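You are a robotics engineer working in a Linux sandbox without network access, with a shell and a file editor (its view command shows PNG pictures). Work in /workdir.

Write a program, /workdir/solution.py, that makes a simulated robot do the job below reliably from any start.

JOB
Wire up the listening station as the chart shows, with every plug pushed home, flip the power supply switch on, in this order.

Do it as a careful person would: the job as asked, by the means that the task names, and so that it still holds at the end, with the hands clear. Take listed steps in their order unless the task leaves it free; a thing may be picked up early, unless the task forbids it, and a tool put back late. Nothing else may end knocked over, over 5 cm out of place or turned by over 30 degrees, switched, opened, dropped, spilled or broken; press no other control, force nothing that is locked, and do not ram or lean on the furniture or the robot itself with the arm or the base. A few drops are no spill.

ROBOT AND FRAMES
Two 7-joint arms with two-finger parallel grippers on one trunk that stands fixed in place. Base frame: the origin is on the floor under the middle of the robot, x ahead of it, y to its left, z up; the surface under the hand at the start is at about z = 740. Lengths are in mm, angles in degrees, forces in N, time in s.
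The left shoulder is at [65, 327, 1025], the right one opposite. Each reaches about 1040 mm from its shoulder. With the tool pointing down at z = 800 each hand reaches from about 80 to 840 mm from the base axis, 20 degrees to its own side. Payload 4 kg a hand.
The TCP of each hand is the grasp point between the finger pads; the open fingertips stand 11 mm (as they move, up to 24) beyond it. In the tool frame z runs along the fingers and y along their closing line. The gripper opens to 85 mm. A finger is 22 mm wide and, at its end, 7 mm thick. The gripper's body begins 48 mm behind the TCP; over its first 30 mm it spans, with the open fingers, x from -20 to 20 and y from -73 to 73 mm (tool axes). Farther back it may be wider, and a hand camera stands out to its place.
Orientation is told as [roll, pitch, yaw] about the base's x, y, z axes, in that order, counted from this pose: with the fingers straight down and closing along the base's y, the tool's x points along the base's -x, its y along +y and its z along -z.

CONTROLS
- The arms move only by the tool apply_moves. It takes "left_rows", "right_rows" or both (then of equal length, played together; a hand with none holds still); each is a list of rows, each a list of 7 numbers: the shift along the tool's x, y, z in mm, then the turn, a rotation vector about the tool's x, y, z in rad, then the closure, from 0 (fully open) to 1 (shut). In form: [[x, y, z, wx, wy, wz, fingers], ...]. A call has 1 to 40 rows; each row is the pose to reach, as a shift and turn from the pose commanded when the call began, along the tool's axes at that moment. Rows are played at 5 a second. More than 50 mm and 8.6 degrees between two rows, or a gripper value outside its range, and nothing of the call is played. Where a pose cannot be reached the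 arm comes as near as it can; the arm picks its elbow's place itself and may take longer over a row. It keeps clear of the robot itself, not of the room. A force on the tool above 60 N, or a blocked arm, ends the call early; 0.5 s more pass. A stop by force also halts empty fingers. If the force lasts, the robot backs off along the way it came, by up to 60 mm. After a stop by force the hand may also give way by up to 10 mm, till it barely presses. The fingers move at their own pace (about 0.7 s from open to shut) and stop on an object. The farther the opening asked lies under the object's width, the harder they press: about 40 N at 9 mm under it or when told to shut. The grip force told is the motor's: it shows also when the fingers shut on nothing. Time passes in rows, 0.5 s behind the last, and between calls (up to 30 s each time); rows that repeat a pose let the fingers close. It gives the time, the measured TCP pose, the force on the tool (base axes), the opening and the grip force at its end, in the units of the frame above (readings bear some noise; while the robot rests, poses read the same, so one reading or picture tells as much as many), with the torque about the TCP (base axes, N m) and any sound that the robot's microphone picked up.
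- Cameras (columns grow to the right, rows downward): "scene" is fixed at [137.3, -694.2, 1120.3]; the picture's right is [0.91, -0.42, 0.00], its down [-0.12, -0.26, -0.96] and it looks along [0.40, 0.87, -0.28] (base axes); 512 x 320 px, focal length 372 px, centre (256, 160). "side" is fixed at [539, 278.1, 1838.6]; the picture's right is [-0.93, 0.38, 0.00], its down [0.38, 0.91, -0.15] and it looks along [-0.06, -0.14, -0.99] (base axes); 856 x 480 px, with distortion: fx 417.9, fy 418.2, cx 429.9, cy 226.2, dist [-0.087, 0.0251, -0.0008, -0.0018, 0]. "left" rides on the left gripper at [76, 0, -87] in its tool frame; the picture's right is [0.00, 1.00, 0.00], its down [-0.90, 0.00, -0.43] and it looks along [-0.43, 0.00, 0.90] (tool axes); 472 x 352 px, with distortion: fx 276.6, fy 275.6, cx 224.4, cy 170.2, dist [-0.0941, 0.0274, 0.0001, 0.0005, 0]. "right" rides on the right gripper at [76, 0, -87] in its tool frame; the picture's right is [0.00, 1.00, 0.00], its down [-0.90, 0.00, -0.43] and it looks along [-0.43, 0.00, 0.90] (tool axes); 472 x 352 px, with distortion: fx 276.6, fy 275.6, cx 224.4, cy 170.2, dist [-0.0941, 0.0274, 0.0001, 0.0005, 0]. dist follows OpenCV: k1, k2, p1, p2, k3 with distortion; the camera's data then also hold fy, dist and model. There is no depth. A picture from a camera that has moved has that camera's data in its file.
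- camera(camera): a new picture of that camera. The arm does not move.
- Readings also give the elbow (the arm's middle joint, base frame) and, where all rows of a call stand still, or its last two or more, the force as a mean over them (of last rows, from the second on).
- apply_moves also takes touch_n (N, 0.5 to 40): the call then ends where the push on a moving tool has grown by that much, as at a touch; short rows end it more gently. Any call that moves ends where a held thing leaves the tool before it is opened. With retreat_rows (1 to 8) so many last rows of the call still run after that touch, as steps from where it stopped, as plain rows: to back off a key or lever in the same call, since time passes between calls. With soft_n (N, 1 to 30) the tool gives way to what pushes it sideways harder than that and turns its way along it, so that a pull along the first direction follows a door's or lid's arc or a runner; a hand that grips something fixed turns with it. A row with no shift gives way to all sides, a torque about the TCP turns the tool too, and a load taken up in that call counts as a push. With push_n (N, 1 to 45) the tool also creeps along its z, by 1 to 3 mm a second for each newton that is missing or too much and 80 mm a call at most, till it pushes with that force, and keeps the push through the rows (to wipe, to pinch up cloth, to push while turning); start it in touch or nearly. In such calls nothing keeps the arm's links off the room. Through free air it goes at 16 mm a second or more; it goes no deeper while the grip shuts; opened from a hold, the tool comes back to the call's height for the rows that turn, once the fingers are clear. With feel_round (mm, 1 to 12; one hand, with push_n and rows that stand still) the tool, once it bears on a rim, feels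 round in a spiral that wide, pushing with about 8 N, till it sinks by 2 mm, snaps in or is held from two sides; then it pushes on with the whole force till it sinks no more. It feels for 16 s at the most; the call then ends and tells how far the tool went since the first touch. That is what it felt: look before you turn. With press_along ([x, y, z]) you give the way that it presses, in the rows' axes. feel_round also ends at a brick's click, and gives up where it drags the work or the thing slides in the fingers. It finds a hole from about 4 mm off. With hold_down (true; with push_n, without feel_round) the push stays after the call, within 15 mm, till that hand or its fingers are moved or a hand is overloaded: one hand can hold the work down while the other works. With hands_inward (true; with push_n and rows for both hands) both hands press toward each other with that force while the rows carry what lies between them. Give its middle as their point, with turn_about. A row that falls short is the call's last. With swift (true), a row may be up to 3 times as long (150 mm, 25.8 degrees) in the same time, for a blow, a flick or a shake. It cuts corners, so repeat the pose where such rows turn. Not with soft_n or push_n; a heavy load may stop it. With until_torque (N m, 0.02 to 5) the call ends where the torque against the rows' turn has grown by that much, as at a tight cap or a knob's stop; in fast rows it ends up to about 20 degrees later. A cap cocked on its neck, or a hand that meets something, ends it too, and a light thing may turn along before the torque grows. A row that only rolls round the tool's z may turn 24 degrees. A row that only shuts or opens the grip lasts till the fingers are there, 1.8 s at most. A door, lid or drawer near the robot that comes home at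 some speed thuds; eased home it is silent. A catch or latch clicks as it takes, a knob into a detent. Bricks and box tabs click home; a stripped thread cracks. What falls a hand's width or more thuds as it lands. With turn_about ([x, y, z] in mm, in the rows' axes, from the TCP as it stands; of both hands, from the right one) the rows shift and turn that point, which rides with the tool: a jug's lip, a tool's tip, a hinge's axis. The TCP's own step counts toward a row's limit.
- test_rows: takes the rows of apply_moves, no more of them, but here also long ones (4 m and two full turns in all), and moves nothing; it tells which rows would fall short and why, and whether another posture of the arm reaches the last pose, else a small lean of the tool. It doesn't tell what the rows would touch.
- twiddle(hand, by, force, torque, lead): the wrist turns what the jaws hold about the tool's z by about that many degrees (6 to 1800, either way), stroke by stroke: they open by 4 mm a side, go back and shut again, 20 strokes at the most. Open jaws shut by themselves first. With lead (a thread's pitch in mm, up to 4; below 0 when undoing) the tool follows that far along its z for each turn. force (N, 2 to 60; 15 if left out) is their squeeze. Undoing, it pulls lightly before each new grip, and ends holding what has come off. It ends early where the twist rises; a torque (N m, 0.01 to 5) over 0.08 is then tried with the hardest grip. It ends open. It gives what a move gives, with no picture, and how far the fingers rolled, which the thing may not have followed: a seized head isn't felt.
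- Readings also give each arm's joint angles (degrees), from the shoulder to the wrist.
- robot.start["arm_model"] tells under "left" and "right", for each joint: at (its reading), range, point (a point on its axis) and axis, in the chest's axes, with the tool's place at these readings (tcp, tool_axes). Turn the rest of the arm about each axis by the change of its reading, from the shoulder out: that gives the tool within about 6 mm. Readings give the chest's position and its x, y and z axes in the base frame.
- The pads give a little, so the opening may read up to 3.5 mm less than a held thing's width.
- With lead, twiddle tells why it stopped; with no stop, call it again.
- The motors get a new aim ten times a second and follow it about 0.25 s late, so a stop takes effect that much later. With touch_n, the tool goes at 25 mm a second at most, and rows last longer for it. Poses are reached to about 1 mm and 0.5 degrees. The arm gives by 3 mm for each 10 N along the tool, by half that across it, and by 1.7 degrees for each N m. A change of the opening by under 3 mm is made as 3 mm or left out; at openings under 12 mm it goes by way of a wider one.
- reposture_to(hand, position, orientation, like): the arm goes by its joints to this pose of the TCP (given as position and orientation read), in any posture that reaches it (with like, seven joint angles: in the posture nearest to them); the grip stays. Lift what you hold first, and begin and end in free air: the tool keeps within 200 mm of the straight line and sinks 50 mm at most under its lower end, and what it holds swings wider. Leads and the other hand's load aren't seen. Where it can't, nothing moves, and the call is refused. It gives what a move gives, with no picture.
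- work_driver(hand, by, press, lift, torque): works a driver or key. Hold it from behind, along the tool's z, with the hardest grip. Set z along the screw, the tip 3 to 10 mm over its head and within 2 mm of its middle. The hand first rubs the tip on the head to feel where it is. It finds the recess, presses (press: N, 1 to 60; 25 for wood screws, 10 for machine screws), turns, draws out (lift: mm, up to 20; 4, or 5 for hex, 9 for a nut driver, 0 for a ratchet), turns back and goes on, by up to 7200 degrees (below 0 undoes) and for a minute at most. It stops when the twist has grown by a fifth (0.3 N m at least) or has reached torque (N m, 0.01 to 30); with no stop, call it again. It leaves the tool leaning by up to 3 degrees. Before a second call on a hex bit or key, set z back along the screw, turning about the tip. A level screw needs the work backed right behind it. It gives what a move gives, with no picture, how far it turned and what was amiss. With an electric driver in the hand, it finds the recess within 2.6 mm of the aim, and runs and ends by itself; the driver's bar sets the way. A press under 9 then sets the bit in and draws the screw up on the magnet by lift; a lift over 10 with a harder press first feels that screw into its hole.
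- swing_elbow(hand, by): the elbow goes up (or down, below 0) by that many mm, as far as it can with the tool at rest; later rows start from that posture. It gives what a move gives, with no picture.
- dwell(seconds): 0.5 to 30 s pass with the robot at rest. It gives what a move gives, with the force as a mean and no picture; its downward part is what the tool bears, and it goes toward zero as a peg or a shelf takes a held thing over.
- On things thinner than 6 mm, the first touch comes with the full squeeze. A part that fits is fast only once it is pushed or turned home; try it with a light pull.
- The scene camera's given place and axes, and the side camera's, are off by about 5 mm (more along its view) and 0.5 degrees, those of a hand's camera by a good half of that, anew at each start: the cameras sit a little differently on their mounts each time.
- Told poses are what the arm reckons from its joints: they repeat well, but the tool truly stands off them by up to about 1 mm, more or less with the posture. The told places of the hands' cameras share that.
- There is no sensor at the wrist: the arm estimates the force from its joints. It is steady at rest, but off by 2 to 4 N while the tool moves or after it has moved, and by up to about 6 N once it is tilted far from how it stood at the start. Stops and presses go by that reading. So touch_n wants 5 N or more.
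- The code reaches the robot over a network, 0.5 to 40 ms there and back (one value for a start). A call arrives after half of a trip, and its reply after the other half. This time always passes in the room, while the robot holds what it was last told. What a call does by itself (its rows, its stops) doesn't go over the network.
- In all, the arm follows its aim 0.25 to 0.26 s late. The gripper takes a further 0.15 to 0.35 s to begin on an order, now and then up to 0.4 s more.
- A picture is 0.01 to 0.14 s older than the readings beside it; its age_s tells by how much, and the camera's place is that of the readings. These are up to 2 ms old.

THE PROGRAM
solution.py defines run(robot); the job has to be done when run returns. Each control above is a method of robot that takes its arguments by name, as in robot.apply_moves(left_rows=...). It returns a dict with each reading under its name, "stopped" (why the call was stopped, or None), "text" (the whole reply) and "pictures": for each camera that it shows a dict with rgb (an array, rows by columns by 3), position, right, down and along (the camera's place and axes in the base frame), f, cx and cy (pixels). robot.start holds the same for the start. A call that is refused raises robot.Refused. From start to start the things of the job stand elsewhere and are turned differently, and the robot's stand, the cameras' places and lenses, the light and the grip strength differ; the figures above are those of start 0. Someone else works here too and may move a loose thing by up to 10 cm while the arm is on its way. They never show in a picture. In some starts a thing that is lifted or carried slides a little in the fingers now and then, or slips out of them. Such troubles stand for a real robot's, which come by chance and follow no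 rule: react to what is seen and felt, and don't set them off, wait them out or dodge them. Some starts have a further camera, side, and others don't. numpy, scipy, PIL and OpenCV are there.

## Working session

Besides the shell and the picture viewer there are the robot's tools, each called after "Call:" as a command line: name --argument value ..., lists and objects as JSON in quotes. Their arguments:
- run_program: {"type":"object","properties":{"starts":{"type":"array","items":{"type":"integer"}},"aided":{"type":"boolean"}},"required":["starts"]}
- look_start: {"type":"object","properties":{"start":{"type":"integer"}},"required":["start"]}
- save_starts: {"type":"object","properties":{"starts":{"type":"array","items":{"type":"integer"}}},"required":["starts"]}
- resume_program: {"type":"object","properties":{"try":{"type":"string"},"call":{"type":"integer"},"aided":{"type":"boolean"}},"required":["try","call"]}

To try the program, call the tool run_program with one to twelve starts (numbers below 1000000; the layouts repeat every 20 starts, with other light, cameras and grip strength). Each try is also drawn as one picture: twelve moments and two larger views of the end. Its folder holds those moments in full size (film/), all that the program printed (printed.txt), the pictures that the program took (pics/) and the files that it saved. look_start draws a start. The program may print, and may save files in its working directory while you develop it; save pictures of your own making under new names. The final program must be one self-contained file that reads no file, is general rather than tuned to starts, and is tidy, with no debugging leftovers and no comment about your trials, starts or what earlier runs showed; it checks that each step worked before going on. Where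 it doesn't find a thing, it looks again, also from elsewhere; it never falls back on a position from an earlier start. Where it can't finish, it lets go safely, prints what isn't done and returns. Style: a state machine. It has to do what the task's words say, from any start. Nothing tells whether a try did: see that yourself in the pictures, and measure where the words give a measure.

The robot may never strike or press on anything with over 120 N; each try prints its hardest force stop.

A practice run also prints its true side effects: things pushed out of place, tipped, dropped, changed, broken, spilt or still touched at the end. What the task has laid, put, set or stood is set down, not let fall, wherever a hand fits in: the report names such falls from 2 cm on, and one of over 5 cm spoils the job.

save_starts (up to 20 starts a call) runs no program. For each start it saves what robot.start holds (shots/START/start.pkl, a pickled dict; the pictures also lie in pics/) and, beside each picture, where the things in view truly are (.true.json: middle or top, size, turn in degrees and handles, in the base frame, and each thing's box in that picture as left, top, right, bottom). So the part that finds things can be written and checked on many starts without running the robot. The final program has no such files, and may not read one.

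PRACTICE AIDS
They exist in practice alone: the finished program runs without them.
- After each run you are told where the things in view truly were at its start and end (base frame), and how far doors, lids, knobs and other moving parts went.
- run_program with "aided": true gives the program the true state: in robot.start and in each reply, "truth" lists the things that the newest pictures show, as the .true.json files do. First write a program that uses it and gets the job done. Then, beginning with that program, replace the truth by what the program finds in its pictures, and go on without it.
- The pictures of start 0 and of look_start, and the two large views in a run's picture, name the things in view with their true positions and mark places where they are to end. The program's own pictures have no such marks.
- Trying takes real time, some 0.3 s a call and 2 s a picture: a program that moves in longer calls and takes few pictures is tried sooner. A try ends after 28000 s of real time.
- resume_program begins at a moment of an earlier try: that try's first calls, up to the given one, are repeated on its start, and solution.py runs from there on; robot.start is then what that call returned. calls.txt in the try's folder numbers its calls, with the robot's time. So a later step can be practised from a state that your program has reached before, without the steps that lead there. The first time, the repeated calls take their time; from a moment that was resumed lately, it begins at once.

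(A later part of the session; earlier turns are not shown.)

```bash
cd /workdir; cat src/f_job.py
```

```text
# -------------------------------------------------------------------------------- the job

SEARCH_POSES = [(430, 250, 1080, -12), (380, 330, 1120, -22), (470, 200, 1120, 0)]   # x, y, z, pitch
CALIBRATION_POSES = [(-70, 0, 130, 0, 0, 0), (-70, 0, 110, 25, -20, 0), (-70, 40, 95, 0, -25, -35),
                     (-55, 0, 70, 0, -25, 0), (-70, -40, 95, 0, -25, 35), (-70, 0, 110, -25, -20, 0)]
SURVEY_SHIFTS = [(0, 0, 0), (15, 40, 25), (20, -40, 25)]
CARRY_HEIGHT = 42.0
CABLE_SPOT = -190.0        # x at which a cable is set down, so that its plug lies in the open
PUSH_LIMIT = 50.0          # N
PUSH_GIVE = 0.47           # mm that the arm yields for each N when it pushes a plug
SIDE_GIVE = 0.3            # the same, across the push
MOST_HOPS = 90


class GiveUp(Exception):
    """The job can't be finished."""


@dataclass
class Task:
    """A lead on its way to its sockets, or to a slot aside."""
    colour: str
    slot: int = None
    placed: set = field(default_factory=set, compare=False)   # its plugs that have got there

    @property
    def goals(self):
        return socket_ys(self.colour) if self.slot is None else slot_ys(self.slot)

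    def pending(self, survey):
        """Which of its plugs still have to move."""
        if self.colour not in survey.cables:
            return []
        return [k for k, plug in enumerate(survey.plugs[self.colour])
                if not plug.socket and k not in self.placed
                and (self.slot is None or abs(plug.y - self.goals[k]) >= NEAR_ENOUGH)]

    def is_blocked(self, survey):
        return any(overlap(self.goals[::-1], survey.span(other)) > 10
                   for other in survey.cables if other != self.colour)


@dataclass
class Hop:
    """One plug's way from where it lies to a socket or to a free spot."""
    plug: Plug
    wish: np.ndarray           # where to set it down if it doesn't go into a socket
    socket: str = None
    allowed: object = None     # tells which spots will do
    places: int = None         # which plug of the task's lead it brings to its slot
    by_cable: bool = False     # the fingers take the cable, and the plug trails
    arm: Arm = None
    grip: dict = field(default_factory=dict)
    start: np.ndarray = None   # the tool's pose at the grasp
    goal: Plug = None
    offset: float = 0.0        # how much higher than planned the fingers hold it


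class Job:
    """The state machine. Each state is a method that returns the next one."""

    def __init__(self, robot):
        self.rig = Rig(robot)
        self.arms = self.rig.arms
        self.used = set()      # sockets that a plug was pushed into
        self.home = set()      # sockets in which it snapped home
        self.shaken = set()    # sockets in which it was home when something popped
        self.tries = Counter()
        self.survey = self.task = self.hop = self.unfit_arm = self.press_point = None
        self.switched = False

    def count(self, what, most, complaint):
        self.tries[what] += 1
        if self.tries[what] > most:
            raise GiveUp(complaint)
        return self.tries[what] - 1

    # ---- getting ready

    def take_posture(self):
        self.count("posture", 3, "the arms don't get into their working posture")
        if all(arm.take_posture(430, 330) for arm in self.arms[::-1]):
            return self.locate_station
        self.rig.move({arm: [arm.parking_pose()] for arm in self.arms})
        return self.take_posture

    def locate_station(self):
        x, y, z, pitch = SEARCH_POSES[self.count("search", 3, "the station wasn't found")]
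        for arm in self.arms:
            arm.station = np.zeros(4)
        self.rig.move({arm: [(x, y * arm.side, z, 0, pitch, 0)] for arm in self.arms}, settle=1)
        station, match = find_station([arm.picture() for arm in self.arms])
        if match < 0.65:
            return self.locate_station
        for arm in self.arms:
            arm.station = station
        return self.calibrate_cameras

    def calibrate_cameras(self):
        pictures = []
        for pose in CALIBRATION_POSES:
            self.rig.move({arm: [shifted(pose, y=-335 + 205 * arm.side)] for arm in self.arms},
                          settle=1)
            pictures.append([arm.picture() for arm in self.arms])
        fits = calibrate(list(zip(*pictures)), self.arms[0].station)
        if fits is None:
            self.withdraw()
            return self.locate_station
        for arm, fit in zip(self.arms, fits):
            arm.mount, arm.station = fit
        return self.survey_table

    def withdraw(self, shift=(0, 0, 0)):
        """Both hands go up, open, to where they overlook the table."""
        for arm in self.arms:
            arm.opening_asked = FULL_OPENING
        paths = {arm: [shifted((-108, -330 + 275 * arm.side, 300, 0, 10, 0), *shift)]
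                 for arm in self.arms}
        self.rig.move(paths, settle=1)
        for arm in self.arms:
            if arm.is_flipped:
                arm.move(arm.parking_pose())
                arm.take_posture(400, 480)
                self.rig.move(paths, settle=1)

    # ---- deciding

    def survey_table(self):
        earlier = self.survey.crossings if self.survey else ()
        for shift in SURVEY_SHIFTS:
            self.withdraw(shift)
            self.survey = Survey([arm.look() for arm in self.arms], self.used, earlier)
            plugs = list(itertools.chain(*self.survey.plugs.values()))
            stuck = {plug.socket: plug for plug in plugs if plug.socket}
            if len(plugs) == 2 * len(CHART) and self.home <= set(stuck):
                break
        self.used = set(stuck)
        if self.rig.heard("pop") and self.home <= self.used:
            self.shaken, self.home = self.shaken | self.home, set()
        self.home &= self.used
        self.shaken &= self.used
        if len(self.home) == 2 * len(CHART):
            return self.inspect_switch
        self.count("hops", MOST_HOPS, "the leads don't go where they should")
        for socket in sorted(self.used - self.home):
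            self.hop = Hop(stuck[socket], stuck[socket].place - [70, 0], socket)
            return self.inspect_plug
        if not self.survey.cables:
            raise GiveUp("a plug wasn't found")
        return self.choose_task

    def choose_task(self):
        survey = self.survey
        if self.task and not self.task.pending(survey):
            self.task = None
        clasp = find_clasp(survey)
        if clasp and self.tries["clasps"] < 6:
            self.tries["clasps"] += 1
            plug, allowed = clasp
            self.task, self.hop = None, Hop(plug, plug.place.copy(), allowed=allowed)
            return self.inspect_plug
        if self.task is None or self.task.is_blocked(survey):
            leads = {colour: (tuple(round(plug.y) for plug in survey.plugs[colour]),
                              survey.span(colour),
                              2 if self.used & set(CHART[colour]) else self.tries["aside", colour])
                     for colour in survey.cables}
            task = Task(*plan_moves(leads, {crossing[:2] for crossing in survey.crossings})[0])
            if task != self.task:
                self.task = task
                self.tries["aside", task.colour] += task.slot is not None
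        return self.choose_hop if self.task.pending(survey) else self.choose_task

    def choose_hop(self):
        task = self.task
        plugs = self.survey.plugs[task.colour]
        ys = [plug.y for plug in plugs]
        pending = task.pending(self.survey)
        k, y = next_hop(ys, task.goals, pending)
        last, side = y == task.goals[k] or len(pending) == 1, 1 if k == 0 else -1
        if task.slot is not None and abs(y - ys[k]) < 15:
            task.placed.add(k)
            return self.choose_task
        self.hop = Hop(plugs[k], np.array([-70.0 if last else -100.0, y]),
                       allowed=lambda spots: side * (spots[:, 1] - ys[1 - k]) > 50)
        if last and task.slot is None:
            self.hop.socket = CHART[task.colour][k]
        elif last:
            self.hop.places = k
        return self.inspect_plug

    def choose_cable(self):
        """Draw a plug that the fingers can't get at into the open, by its cable."""
        plug = self.hop.plug
        outward = 50 if plug is self.survey.plugs[plug.colour][0] else -50
        for piece in self.survey.cable_pieces(plug):
            self.hop = Hop(piece, np.array([CABLE_SPOT, piece.y + outward]), by_cable=True)
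            if self.arrange(self.arms, False, False):
                return self.inspect_plug
        return self.survey_table

    def arrange(self, arms, crowded, test):
        """Choose the hand, its hold and the goal of the hop. Tells whether there is a way."""
        hop, plug = self.hop, self.hop.plug
        yaw = plug.yaw if abs(plug.yaw) < YAW_LIMIT + 20 else wrap(plug.yaw + 180)
        turn = np.clip(yaw, -YAW_LIMIT, YAW_LIMIT) - plug.yaw
        backwards = turn if abs(turn) > 90 else 0.0
        misses = self.tries["grasp", plug.colour]
        grips = [dict(tilt=tilt, gap=5.0, along=(-2, 7, -9)[misses // 2 % 3]) if crowded
                 else dict(tilt=tilt) for tilt in ((0, -15, 12) if crowded else (-15, -28, 0, 12))]
        holds = [(arm, grip) for grip in grips for arm in arms
                 if arm.reaches(hold_pose(plug, turn=turn, **grip))]
        goals = []
        if hop.socket and not crowded and not backwards:
            goals.append(seated_plug(plug.colour, hop.socket))
        yaws = np.clip([-25, 0, 25], -YAW_LIMIT - backwards, YAW_LIMIT - backwards)
        goals += free_spots(self.survey, plug, hop.wish, yaws, hop.allowed)
        tests = 0
        for goal in goals if holds else []:
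            options = []
            for arm, grip in holds:
                ends = [hold_pose(plug, turn=turn, **grip), hold_pose(goal, turn=backwards, **grip)]
                if arm.reaches(ends[1]):
                    strain = max(abs(arm.stretch(end) - 340) for end in ends)
                    options.append((strain + 300 * grips.index(grip), arm, grip, ends))
            for _, arm, grip, (start, end) in sorted(options, key=lambda option: option[0]):
                way = [shifted(start, z=CARRY_HEIGHT), start, *self.carry_path(start, end, goal), end]
                if not test or arm.can_follow(*way):
                    hop.arm, hop.goal, hop.grip = arm, goal, dict(grip, turn=backwards)
                    hop.start = start
                    return True
                tests += 1
                if tests > 25:
                    return False
        return False

    @staticmethod
    def carry_path(start, end, goal):
        """Up, along the table clear of the devices, and down to just short of the goal."""
        height = min(start[2], end[2]) + CARRY_HEIGHT - (22 if goal.socket and start[2] > 45 else 0)
        path = [start.copy(), start.copy(), end.copy(), end.copy(), end.copy()]
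        path[1][0], path[2][0] = min(start[0], -80), min(end[0] - 25, -80)
        if goal.socket:
            path[3][0] = path[4][0] = end[0] - PLUGS[goal.colour].tip - 12
        else:
            path[4][2] += 12
        for pose in path[:4]:
            pose[2] = height
        return path

    # ---- one hop

    def inspect_plug(self):
        hop, colour = self.hop, self.hop.plug.colour
        misses = self.count(("grasp", colour), 16, f"the {colour} plug can't be picked up")
        is_loose = not hop.plug.socket and not hop.by_cable
        fit_arms = [arm for arm in self.arms if arm is not self.unfit_arm]
        if not (self.arrange(fit_arms, False, False) or self.arrange(self.arms, True, False)):
            return self.choose_cable if is_loose else self.survey_table
        if is_loose and (misses % 4 == 2 or (misses == 0 and self.survey.is_hemmed_in(hop.plug))):
            return self.choose_cable
        arm = hop.arm
        idle = self.arms[arm is self.arms[0]]
        arm.opening_asked = 24 if hop.by_cable else PLUGS[colour].width + 14
        self.rig.move({arm: [viewing_pose(arm, hop.plug.place, hop.start[5])],
                       idle: [idle.parking_pose()]}, settle=1)
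        careful = False
        if is_loose:
            view = arm.look()
            plug = fit_plug(view, colour, hop.plug.place, hop.plug.yaw + np.arange(-12, 13, 2), 9, 0.5)
            if plug.score < (0.5 if misses == 0 else 0.35):
                return self.survey_table
            hop.plug.place, hop.plug.yaw = plug.place, plug.yaw
            careful = is_crowded(view, plug) or plug.score < 0.5 or misses > 2
        self.unfit_arm = None if self.arrange([arm], careful, True) else arm
        return self.survey_table if self.unfit_arm else self.grasp_plug

    def grasp_plug(self):
        hop, arm = self.hop, self.hop.arm
        if not arm.move(shifted(hop.start, z=60), shifted(hop.start, z=20), step=35):
            return self.let_go
        rest = arm.force[2]
        if arm.move(hop.start, touch_n=12) and arm.force[2] < rest + 5:
            arm.place(hop.start, 1.2)
        careful = "gap" in hop.grip
        if arm.pose[2] > hop.start[2] + (12 if careful else 2.5):
            return self.let_go
        opening = arm.grip(0)
        if not self.is_holding():
            self.used.discard(hop.plug.socket)
            return self.let_go
        if not (hop.by_cable or self.holds_body() or (careful and 7 < opening < 22)):
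            return self.let_go
        hop.offset = arm.pose[2] - hop.start[2]
        return self.insert_plug if hop.plug.socket else self.carry_plug

    def goal_pose(self):
        return shifted(hold_pose(self.hop.goal, **self.hop.grip), z=self.hop.offset)

    def is_holding(self):
        return self.hop.arm.reading("opening") > 0.9

    def holds_body(self):
        return abs(self.hop.arm.reading("opening") - PLUGS[self.hop.plug.colour].width) < 2.5

    def carry_plug(self):
        hop, arm = self.hop, self.hop.arm
        path = self.carry_path(arm.pose, self.goal_pose(), hop.goal)
        arrived = arm.move(*path, step=25, settle=1)
        if not self.is_holding():
            return self.let_go
        self.tries["grasp", hop.plug.colour] = 0
        if not arrived or (hop.goal.socket and not self.holds_body()):
            return self.set_aside
        return self.insert_plug if hop.goal.socket else self.set_down

    def set_down(self):
        hop, arm = self.hop, self.hop.arm
        arm.move(self.goal_pose(), touch_n=10)
        if hop.places is not None and self.is_holding():
            self.task.placed.add(hop.places)
        return self.let_go

    def set_aside(self):
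        """Lay the held plug down on the nearest free spot, to be picked up afresh."""
        hop, arm = self.hop, self.hop.arm
        here = arm.pose
        wish = np.array([min(here[0], -90), here[1]])
        yaw = here[5] - hop.grip["turn"]
        for hop.goal in free_spots(self.survey, hop.plug, wish, [yaw], hop.allowed):
            if arm.reaches(self.goal_pose()):
                break
        end = self.goal_pose()
        arm.move([*end[:2], here[2] + 15, *end[3:]], shifted(end, z=12), step=20)
        hop.places = None
        return self.set_down

    def insert_plug(self):
        hop, arm, socket = self.hop, self.hop.arm, self.hop.goal.socket
        kind, seat = PLUGS[hop.plug.colour], self.goal_pose()
        attempt = self.count(("insert", socket), 7, f"the plug doesn't go into {socket}")
        self.used.add(socket)
        if hop.plug.socket and (self.push(seat) or socket in self.shaken):
            return self.mark_home
        aims = [(0, 0)] + ([(0, 2), (0, -2), (2, 0), (-2, 0)] if attempt % 2 else [])
        for y, z in aims:
            front = shifted(seat, -kind.tip - 12, y, z)
            if arm.pose[0] > front[0] + 3:
                arm.nudge(x=front[0] - arm.pose[0], step=6)
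            if not self.is_holding():
                return self.let_go
            arm.place(front)
            if (y, z) == (0, 0):
                seen = find_socket(arm.look(), socket, 4)
                seat[1] += 0 if seen is None else 0.6 * (seen[1] - SOCKETS[socket][0])
            arm.place(shifted(seat, -kind.tip - 6, y, z))
            if self.push(shifted(seat, 0, y, z)):
                return self.mark_home
        arm.nudge(x=seat[0] - kind.tip - 20 - arm.pose[0], step=6)
        return self.set_aside if self.is_holding() else self.let_go

    def push(self, seat):
        """Push on, harder step by step, till the plug has snapped, and then one step more.

        The arm bends aside under load, so each step also gives way to the force across.
        """
        arm = self.hop.arm
        rest, aim = arm.force, arm.pose[:3]
        step, snapped = np.array([max(seat[0] - 3 - aim[0], 4), 0, 0]), False
        self.rig.heard("snap")
        while step[0] > 1 and arm.pose[0] < seat[0] + 5:
            if not arm.nudge(*step, step=4, settle=1):
                return snapped or self.rig.heard("snap")
            aim += step
            if snapped:
                break
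            snapped = self.rig.heard("snap")
            load = arm.force - rest
            forward = min(5, (PUSH_LIMIT + load[0]) * PUSH_GIVE, seat[0] + 30 - aim[0])
            step = np.append(forward, np.clip(SIDE_GIVE * load[1:], -2, 2))
        arm.nudge(*(arm.pose[:3] - aim), step=10)
        return snapped or self.rig.heard("snap")

    def mark_home(self):
        self.home.add(self.hop.goal.socket)
        self.shaken.discard(self.hop.goal.socket)
        self.tries["grasp", self.hop.plug.colour] = 0
        return self.let_go

    def let_go(self):
        arm = self.hop.arm
        arm.grip(max(PLUGS[self.hop.plug.colour].width, arm.reading("opening")) + 10
                 if arm.opening_asked == 0 else arm.opening_asked)
        if arm.pose[2] < SOCKET_HEIGHT + 10:   # a plug on the table may have wedged as it swung
            arm.nudge(z=12)
            arm.grip(55)
        back = -20 * heading(arm.pose[5])
        arm.move(shifted(arm.pose, z=25), shifted(arm.pose, *back, 100))
        return self.survey_table

    # ---- the switch

    def inspect_switch(self):
        """Seen at a slant from the front, the rocker looks a fifth shorter once it is on."""
        attempt = self.count("switch", 7, "the switch doesn't go on")
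        arm, idle = self.arms
        arm.opening_asked = 0
        self.rig.move({arm: [shifted((-20, 0, 61, 0, -25, 0), *SWITCH)], idle: [idle.parking_pose()]},
                      settle=1)
        xs, ys = np.arange(-30, 30, 0.25), np.arange(-20, 20, 0.25)
        red, green, blue = np.moveaxis(arm.look().sample(SWITCH + grid(xs, ys, 3)), -1, 0)
        rocker = red > 1.5 * np.maximum(green, blue)
        xs, ys = xs[rocker.sum(1) > 40], ys[rocker.sum(0) > 60]
        if len(xs) < 90 or len(ys) < 50:
            self.withdraw()
            return self.calibrate_cameras
        if self.press_point is not None and len(xs) * 0.25 < 36:
            self.switched = True
            self.withdraw()
            return None
        self.press_point = SWITCH + [xs.mean() + (7.5, 9.5, 6)[attempt % 3], ys.mean(), 0]
        return self.press_switch

    def press_switch(self):
        """Press the rocker's far end with the edge of the shut fingers till it bottoms."""
        arm = self.arms[0]
        pose = shifted((0, 0, 10, 0, -15, 0), *self.press_point)
        pose = shifted(pose, *(tool_axes(pose) @ [-11, 0, -FINGERTIP]))
        arm.move(shifted(pose, z=20), pose, step=15)
        arm.place(pose)
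        rest, touched = arm.force[2], -np.inf
        for _ in range(20):
            if not arm.nudge(z=-2, settle=1):
                break
            load = arm.force[2] - rest
            if load > 3:
                touched = max(touched, arm.pose[2])
            if load > (12 if arm.pose[2] < touched - 2.5 else PUSH_LIMIT - 6):
                break
        arm.nudge(z=45)
        return self.inspect_switch

    # ---- the end

    def abandon(self):
        """Put down what a hand still holds and take both hands away."""
        if self.hop and self.hop.arm and self.hop.arm.opening_asked == 0 and self.is_holding():
            self.set_aside()
            self.set_down()
            self.let_go()
        if self.survey:
            self.withdraw()

    def report(self):
        missing = [f"{colour} plug in {socket}" for colour, sockets in CHART.items()
                   for socket in sockets if socket not in self.home]
        missing += [] if self.switched else ["power supply switched on"]
        print("Not done: " + ", ".join(missing) if missing else "Wired up and switched on.")


def run(robot):
    job = Job(robot)
    state = job.take_posture
    try:
        while state:
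            state = state()
    except (GiveUp, robot.Refused) as reason:
        print(f"Stopping: {reason}")
        job.abandon()
    job.report()
```

```bash
cd /workdir; cat src/b_view.py src/e_plan.py
```

```text
# --------------------------------------------------------------------------------- seeing

class View:
    """A hand camera's picture, with the camera's place in the station's frame."""

    def __init__(self, picture, mount, station):
        self.picture = picture
        u, _, v = np.linalg.svd([picture["right"], picture["down"], picture["along"]])
        axes = u @ v
        turn = rotation([0, 0, station[3]])
        self.position = (picture["position"] + mount[:3] @ axes - station[:3]) @ turn
        self.axes = Rotation.from_rotvec(np.radians(mount[3:])).as_matrix() @ axes @ turn

    @cached_property
    def rgb(self):
        return self.picture["rgb"].astype(np.float32)

    def project(self, points):
        picture = self.picture
        local = (np.asarray(points, float) - self.position) @ self.axes.T
        depth = np.maximum(local[..., 2], 1.0)
        x, y = (np.clip(local[..., i] / depth, -1.5, 1.5) for i in (0, 1))
        k1, k2, p1, p2, k3 = picture.get("dist", np.zeros(5))
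        r2 = x * x + y * y
        gain = 1 + r2 * (k1 + r2 * (k2 + r2 * k3))
        u = x * gain + 2 * p1 * x * y + p2 * (r2 + 2 * x * x)
        v = y * gain + 2 * p2 * x * y + p1 * (r2 + 2 * y * y)
        return np.stack([picture["f"] * u + picture["cx"],
                         picture.get("fy", picture["f"]) * v + picture["cy"]], -1)

    def shows(self, point, margin=12):
        u, v = self.project(point)
        rows, columns = self.rgb.shape[:2]
        return margin < u < columns - margin and margin < v < rows - margin

    def sample(self, points, image=None, outside=0.0):
        """The picture (or an image derived from it) at a 2-D array of points."""
        pixels = self.project(points).astype(np.float32)
        return cv2.remap(self.rgb if image is None else image, pixels[..., 0], pixels[..., 1],
                         cv2.INTER_LINEAR, borderValue=(outside,) * 3)

    @cached_property
    def ratio(self):
        """The picture divided by the table's colour, which cancels light and colour cast."""
        rgb = cv2.blur(self.rgb, (3, 3)) + 4
        chroma = np.log(rgb[..., ::2] / rgb[..., 1:2])
        green = (chroma.max(-1) < -0.08) & (chroma.sum(-1) < -0.35) & (rgb[..., 1] > 50)
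        if green.sum() < 500:
            return np.zeros_like(self.rgb)
        green &= np.abs(chroma - np.median(chroma[green], 0)).max(-1) < 0.07
        weight = cv2.erode(green.astype(np.float32), np.ones((3, 3)))[..., None]
        table = np.concatenate([self.rgb * weight, weight], -1)
        small = cv2.GaussianBlur(cv2.resize(table, None, fx=0.125, fy=0.125,
                                            interpolation=cv2.INTER_AREA), (0, 0), 3)
        small += 0.01 * np.append(np.median(self.rgb[green], 0), 1).astype(np.float32)
        return self.rgb / cv2.resize(small[..., :3] / small[..., 3:], self.rgb.shape[1::-1])

    @cached_property
    def tints(self):
        """Images from 0 to 1: how far each pixel shows each lead's colour, and the table's."""
        a, light, b = np.moveaxis(against_table(cv2.GaussianBlur(self.ratio, (0, 0), 0.5)), -1, 0)
        strength, hue = np.hypot(a, b), np.degrees(np.arctan2(b, a))
        near = np.ones((3, 3))
        white = np.clip((cv2.dilate(light, near) / (cv2.dilate(strength, near) + 0.01) - 0.42)
                        / 0.16, 0, 1)
        tints = {colour: np.minimum(strength / kind.tint, 1)
                 * np.exp(-(wrap(hue - kind.hue) / 21) ** 4) for colour, kind in PLUGS.items()}
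        tints["white"] *= white
        tints["grey"] *= 1 - white
        blends = strength / np.interp(hue, [-43, 4, 32], [1.25, 1.45, 0.7]).astype(np.float32)
        tints["table"] = 1 - np.minimum(np.maximum(sum(tints.values()), blends), 1)
        return tints


def against_table(ratio):
    """Red tint, lightness and blue tint. The tints are zero on the table, even in shadow."""
    return ratio - np.stack([ratio[..., 1], np.ones_like(ratio[..., 1]), ratio[..., 1]], -1)


def station_patches():
    """Points on the devices' tops and on the table before them, with their colours."""
    patches = [(grid([-22, -13, -4], np.arange(-720, 80, 16), 0), (1, 1, 1))]
    for low, high, top, colour in DEVICES.values():
        patches.append((grid([4, 13, 22], np.linspace(low + 4, high - 4, 12), top), colour))
        patches.append((grid(0, np.linspace(low + 4, high - 4, 12), [4, 10]), None))
    patches.append((SWITCH + grid([-8, -3, 3, 8], [-5, -2, 2, 5], 0), (2.15, 0.78, 0.95)))
    return patches


def find_station(pictures):
    """The station's rough place [x, y, z, yaw] by its colours, and how well they match."""
    views = [View(picture, np.zeros(6), np.zeros(4)) for picture in pictures]
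    logs = [np.log(cv2.blur(view.ratio, (3, 3)) + 0.02) for view in views]
    layers = []
    for points, colour in station_patches():
        images = []
        for log in logs:
            gap = log - np.log(np.add(colour or (1, 1, 1), 0.02)).astype(np.float32)
            light = gap.mean(-1)
            like = np.exp(-((gap - light[..., None]) ** 2).sum(-1) / 0.025 - light ** 2 / 0.25)
            images.append(like if colour else 1 - like)
        layers.append((points.reshape(-1, 3), images))

    def best(xs, ys, yaws):
        origins = grid(xs, ys, TABLE_HEIGHT).reshape(-1, 1, 3)
        results = []
        for yaw in yaws:
            score = 0
            for points, images in layers:
                placed = origins + points @ rotation([0, 0, yaw]).T
                score = score + np.max([view.sample(placed, image)
                                        for view, image in zip(views, images)], 0).sum(1)
            results.append((score.max(), *origins[score.argmax(), 0], yaw))
        return max(results)

    _, x, y, _, yaw = best(np.arange(380, 860, 12), np.arange(-50, 700, 15), range(-12, 13, 3))
    near = np.arange(-18, 19, 2)
    score, *station = best(x + near, y + near, yaw + np.arange(-3, 3.1, 0.5))
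    return np.array(station), score / sum(len(points) for points, _ in layers)


def socket_place(name):
    return np.array([0.0, SOCKETS[name][0], SOCKET_HEIGHT])


def find_socket(view, name, radius):
    """Where the picture shows that socket, within a radius of its place; else None."""
    pitch = 0.25
    _, kind, panel = SOCKETS[name]
    half_width, half_height, is_round = HOLES[kind]
    place = socket_place(name)
    if not view.shows(place) or np.linalg.norm(place - view.position) > 300:
        return None

    def patch(margin):
        spans = (int((half + margin) / pitch) for half in (half_width, half_height))
        return grid(0, *(np.arange(-n, n + 1) * pitch for n in spans))

    y, z = np.abs(patch(3))[..., 1], np.abs(patch(3))[..., 2]
    edge = np.hypot(y, z) - half_width if is_round else np.maximum(y - half_width, z - half_height)
    model = np.select([edge < 0, edge < 0.8], [0.15, 0.8], panel).astype(np.float32)
    match = cv2.matchTemplate(view.sample(place + patch(3 + radius)).mean(-1),
                              cv2.GaussianBlur(model, (0, 0), 0.45 / pitch), cv2.TM_CCOEFF_NORMED)
    peak = np.array(np.unravel_index(match.argmax(), match.shape))
    last = np.array(match.shape) - 1
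    if match.max() < 0.72 or (peak == 0).any() or (peak == last).any():
        return None
    return place + np.append(0, (peak - last / 2) * pitch)


def find_jaws(pictures):
    """The middle between the open fingers, and its pixel, by their mirrored edges.

    The fingers keep their place in a hand's pictures, while all else averages out.
    """
    view, tool = View(pictures[0], np.zeros(6), np.zeros(4)), pictures[0]["tool"]
    ys = np.arange(-280, 281) * 0.25
    face = tool[:3] + grid(FINGER_WIDTH / 2, ys, np.arange(-15, 10)) @ tool_axes(tool).T
    mean = np.mean([np.log(picture["rgb"].mean(-1) + 5) for picture in pictures], 0)
    edges = ndimage.gaussian_filter(view.sample(face, mean.astype(np.float32)), 2, order=(1, 0))
    edges = np.tanh(edges / 0.02) * (np.abs(ys) > 30)[:, None]
    mirrored = -sum(np.convolve(column, column) for column in edges.T)
    offset = (mirrored[len(ys) - 65:len(ys) + 64].argmax() - 64) * 0.125
    middle, seen = (tool[:3] + tool_axes(tool) @ [FINGER_WIDTH / 2, y, 0] for y in (0, offset))
    return middle, view.project(seen)


def calibrate(pictures, station):
    """Fit the station's place and the cameras' mounts to the sockets and the fingers.

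    Gives a mount and a place of the station for each hand; the places may differ a little,
    which takes up the arms' own errors. Gives None if too few sockets were seen.
    """
    def unpack(guess):
        return [(own[:6], guess[:4] + np.append(own[6:], 0)) for own in guess[4:].reshape(2, 9)]

    def errors(guess):
        hands = unpack(guess)
        return np.concatenate([View(picture, *hands[hand]).project(places) - pixels
                               for hand, picture, places, pixels in sightings]).ravel()

    def misfit(guess):
        doubt = np.tile(np.repeat([3.0, 0.3, 0.7], 3), 2)
        sideways = [(View(own[0], mount, np.zeros(4)).project(middle) - pixel)[0]
                    for own, (mount, _), (middle, pixel) in zip(pictures, unpack(guess), jaws)]
        return np.concatenate([errors(guess) / 0.5, np.divide(sideways, 0.1), guess[4:] / doubt,
                               [(guess[2] - TABLE_HEIGHT) / 3]])

    jaws = [find_jaws(own) for own in pictures]
    fit = np.concatenate([station, np.zeros(18)])
    for radius in (14, 6, 3):
        sightings = []
        for hand, placement in enumerate(unpack(fit)):
            for picture in pictures[hand]:
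                view = View(picture, *placement)
                found = {name: find_socket(view, name, radius) for name in SOCKETS}
                names = [name for name in found if found[name] is not None]
                if names:
                    sightings.append((hand, picture, [socket_place(name) for name in names],
                                      view.project([found[name] for name in names])))
        if min(sum(seen[0] == hand for seen in sightings) for hand in (0, 1)) < 4:
            return None
        fit = least_squares(misfit, fit, loss="soft_l1").x
    return unpack(fit) if np.median(np.abs(errors(fit))) < 0.7 else None


# ------------------------------------------------------------------------------- planning

PLUG_GAP = (65.0, 300.0)   # least and most y between a lead's plugs while it travels
SLOT = 62                  # half the width of a lead that has been put aside
LAG = 60                   # how far its loop stays behind on the way there
NEAR_ENOUGH = 25.0         # a plug this near to its place aside stays where it is


def next_hop(ys, goals, pending):
    """Which of the pending plugs (0 is the left one) hops next, and to what y."""
    low, high = PLUG_GAP
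    reach = [min(max(goals[0], ys[1] + low), ys[1] + high),
             min(max(goals[1], ys[0] - high), ys[0] - low)]
    k = max(pending, key=lambda k: (abs(reach[k] - goals[k]) < 15, abs(reach[k] - ys[k])))
    return k, goals[k] if abs(reach[k] - goals[k]) < 15 else reach[k]


@lru_cache(maxsize=None)
def count_hops(ys, goals, tolerance):
    ys, count = list(ys), 0
    pending = [k for k in (0, 1) if abs(ys[k] - goals[k]) >= tolerance]
    while pending and count < 12:
        k, ys[k] = next_hop(ys, goals, pending)
        pending = [other for other in pending if other != k or ys[k] != goals[k]]
        count += 1
    return count


def socket_ys(colour):
    return tuple(SOCKETS[socket][0] for socket in CHART[colour])


def slot_ys(slot):
    return slot + 36, slot - 36


def slot_span(slot, ys):
    """The stretch of y that a lead will take up in a slot, coming from these ys."""
    lag = min(max(sum(ys) // 2 - slot, -LAG), LAG)
    return slot - SLOT + min(lag, 0), slot + SLOT + max(lag, 0)


def overlap(first, second):
    return min(first[1], second[1]) - max(first[0], second[0])


def plan_moves(leads, covers):
    """The cheapest series of (colour, slot) that wires everything; no slot means plugging in.

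    leads gives each loose lead as (its plugs' ys, its span, how often it was put aside),
    covers the pairs (upper, lower) of leads that lie on each other.
    """
    def moves(state, covers):
        for colour, (ys, span, asides) in state:
            others = tuple(entry for entry in state if entry[0] != colour)
            spans = [lead[1] for _, lead in others]
            buried = 14 * any(lower == colour for _, lower in covers)
            left = frozenset(pair for pair in covers if colour not in pair)

            def cost(goals, tolerance, zone):
                way = (min(span[0], zone[0]) + 40, max(span[1], zone[1]) - 40)
                return (buried + count_hops(ys, goals, tolerance)
                        + sum(0.5 for other in spans if overlap(way, other) > 0)
                        + sum(min(overlap(zone, other) / 2, 20) for other in spans
                              if overlap(zone, other) > 0))

            goals = socket_ys(colour)
            yield cost(goals, 0, (goals[1] - 15, goals[0] + 15)), (colour, None), others, left
            if asides >= 2:
                continue
            ends = [TABLE_RIGHT + 15 + SLOT, TABLE_LEFT - 5 - SLOT]
            beside = [y for low, high in spans for room in (SLOT + 5, SLOT + LAG + 5)
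                      for y in (low - room, high + room)]
            for slot in {10 * round(y / 10) for y in ends + beside if ends[0] <= y <= ends[1]}:
                zone = slot_span(slot, ys)
                if all(overlap(zone, other) <= 0 for other in spans) \
                        and count_hops(ys, slot_ys(slot), NEAR_ENOUGH):
                    placed = tuple(sorted(others + ((colour, (slot_ys(slot), zone, asides + 1)),)))
                    yield cost(slot_ys(slot), NEAR_ENOUGH, zone), (colour, slot), placed, left

    def still_needed(state):
        blocked = sum(any(overlap(socket_ys(colour)[::-1], lead[1]) > -15
                          for other, lead in state if other != colour) for colour, _ in state)
        return blocked + sum(count_hops(lead[0], socket_ys(colour), 0) for colour, lead in state)

    beam, best = [(0, 0, (), tuple(sorted(leads.items())), frozenset(covers))], (np.inf, ())
    while beam:
        reached = {}
        for _, spent, steps, state, lying in beam:
            for price, step, after, left in moves(state, lying):
                if not after:
                    best = min(best, (spent + price, steps + (step,)), key=lambda plan: plan[0])
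                elif spent + price < reached.get((after, left), (np.inf,))[0]:
                    reached[after, left] = (spent + price, steps + (step,))
        ranked = [(spent + still_needed(key[0]), spent, steps, *key)
                  for key, (spent, steps) in reached.items()]
        beam = heapq.nsmallest(200, (entry for entry in ranked if entry[0] < best[0] + 2),
                               key=lambda entry: entry[0])
    return best[1]


def find_clasp(survey):
    """For two leads hooked round each other: the plug to lift across, and a test of where to.

    That plug's cable first runs over the other lead and then under it. Once it lies on the
    far side of that first crossing, the other lead is simply on top.
    """
    options = []
    for (colour, other), end in itertools.product(itertools.permutations(survey.cables, 2), (0, 1)):
        plug, cable = survey.plugs[colour][end], survey.cables[colour][::-1 if end else 1]
        loop, order = survey.cables[other], []
        for k, over in sorted((cdist(cable, [place]).argmin(), over)
                              for over, _, place in between((colour, other), survey.crossings)):
            undone = order and order[-1][1] == over   # two of a kind in a row hook nothing
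            order = order[:-1] if undone else order + [(k, over)]
        if len(order) > 1 and order[0][1] == colour and not plug.socket:
            bight = cable[order[0][0]:order[1][0] + 1]
            options.append((order[0][0], plug, bight[cdist(bight, loop).min(1).argmax()], loop))
    if not options:
        return None
    _, plug, anchor, loop = min(options, key=lambda option: option[0])
    return plug, lambda spots: ~cuts(anchor, spots, loop)


def hold_pose(plug, tilt, turn=0.0, gap=1.5, along=-2.0):
    """The tool's pose when it holds that plug with its fingertips a gap above its underside."""
    under = SOCKET_HEIGHT - PLUGS[plug.colour].height / 2 if plug.socket else 0.0
    pose = np.array([*plug.point(along), under + gap + 11 * abs(np.sin(np.radians(tilt))),
                     0, tilt, plug.yaw + turn])
    return shifted(pose, *(-FINGERTIP * tool_axes(pose)[:, 2]))


def viewing_pose(arm, place, yaw):
    """A pose that the arm reaches and from which its camera looks down on that place."""
    for pitch in (5, -5, -15, -25):
        sin, cos = np.sin(np.radians(pitch)), np.cos(np.radians(pitch))
        ahead = (150 + 76 * sin + 87 * cos) * np.tan(np.radians(13 - pitch)) - 76 * cos + 87 * sin
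        pose = np.array([*(place - ahead * heading(yaw)), 150, 0, pitch, yaw])
        if arm.reaches(pose):
            break
    return pose


def free_spots(survey, plug, wish, yaws, allowed=None):
    """Places to set a plug down, the best first: near the wish, clear of everything else."""
    clearance = survey.clearance(plug)
    spots = grid(np.arange(-220, -55, 8), wish[1] + np.arange(-400, 401, 8), yaws).reshape(-1, 3)
    side = PLUGS[plug.colour].width / 2 + 12
    along, across = np.array([(s, 0) for s in range(-40, 30, 8)]
                             + [(s, t) for s in (-13, -2, 9) for t in (-side, side)]).T
    ahead, left = heading(spots[:, 2]).T[:, None], heading(spots[:, 2] + 90).T[:, None]
    outline = spots[:, None, :2] + along[:, None] * ahead + across[:, None] * left
    room = clearance[survey.cell(outline)].min(1)
    cost = (np.abs(spots[:, 1] - wish[1]) + 0.5 * np.abs(spots[:, 0] - wish[0])
            + 0.6 * np.abs(spots[:, 2]) + 2 * np.maximum(20 - room, 0) + 25 * np.maximum(9 - room, 0))
    if allowed:
        cost += 400 * ~allowed(spots[:, :2])
    for other in survey.plugs[plug.colour]:
        if other is not plug:
            apart = np.linalg.norm(outline[:, 2] - other.point(-BODY / 2 - BOOT), axis=1)
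            cost += 6 * np.maximum(apart - PLUG_GAP[1] - 25, 0)
    return [Plug(plug.colour, spots[k, :2], spots[k, 2]) for k in np.argsort(cost)[:1500]]
```

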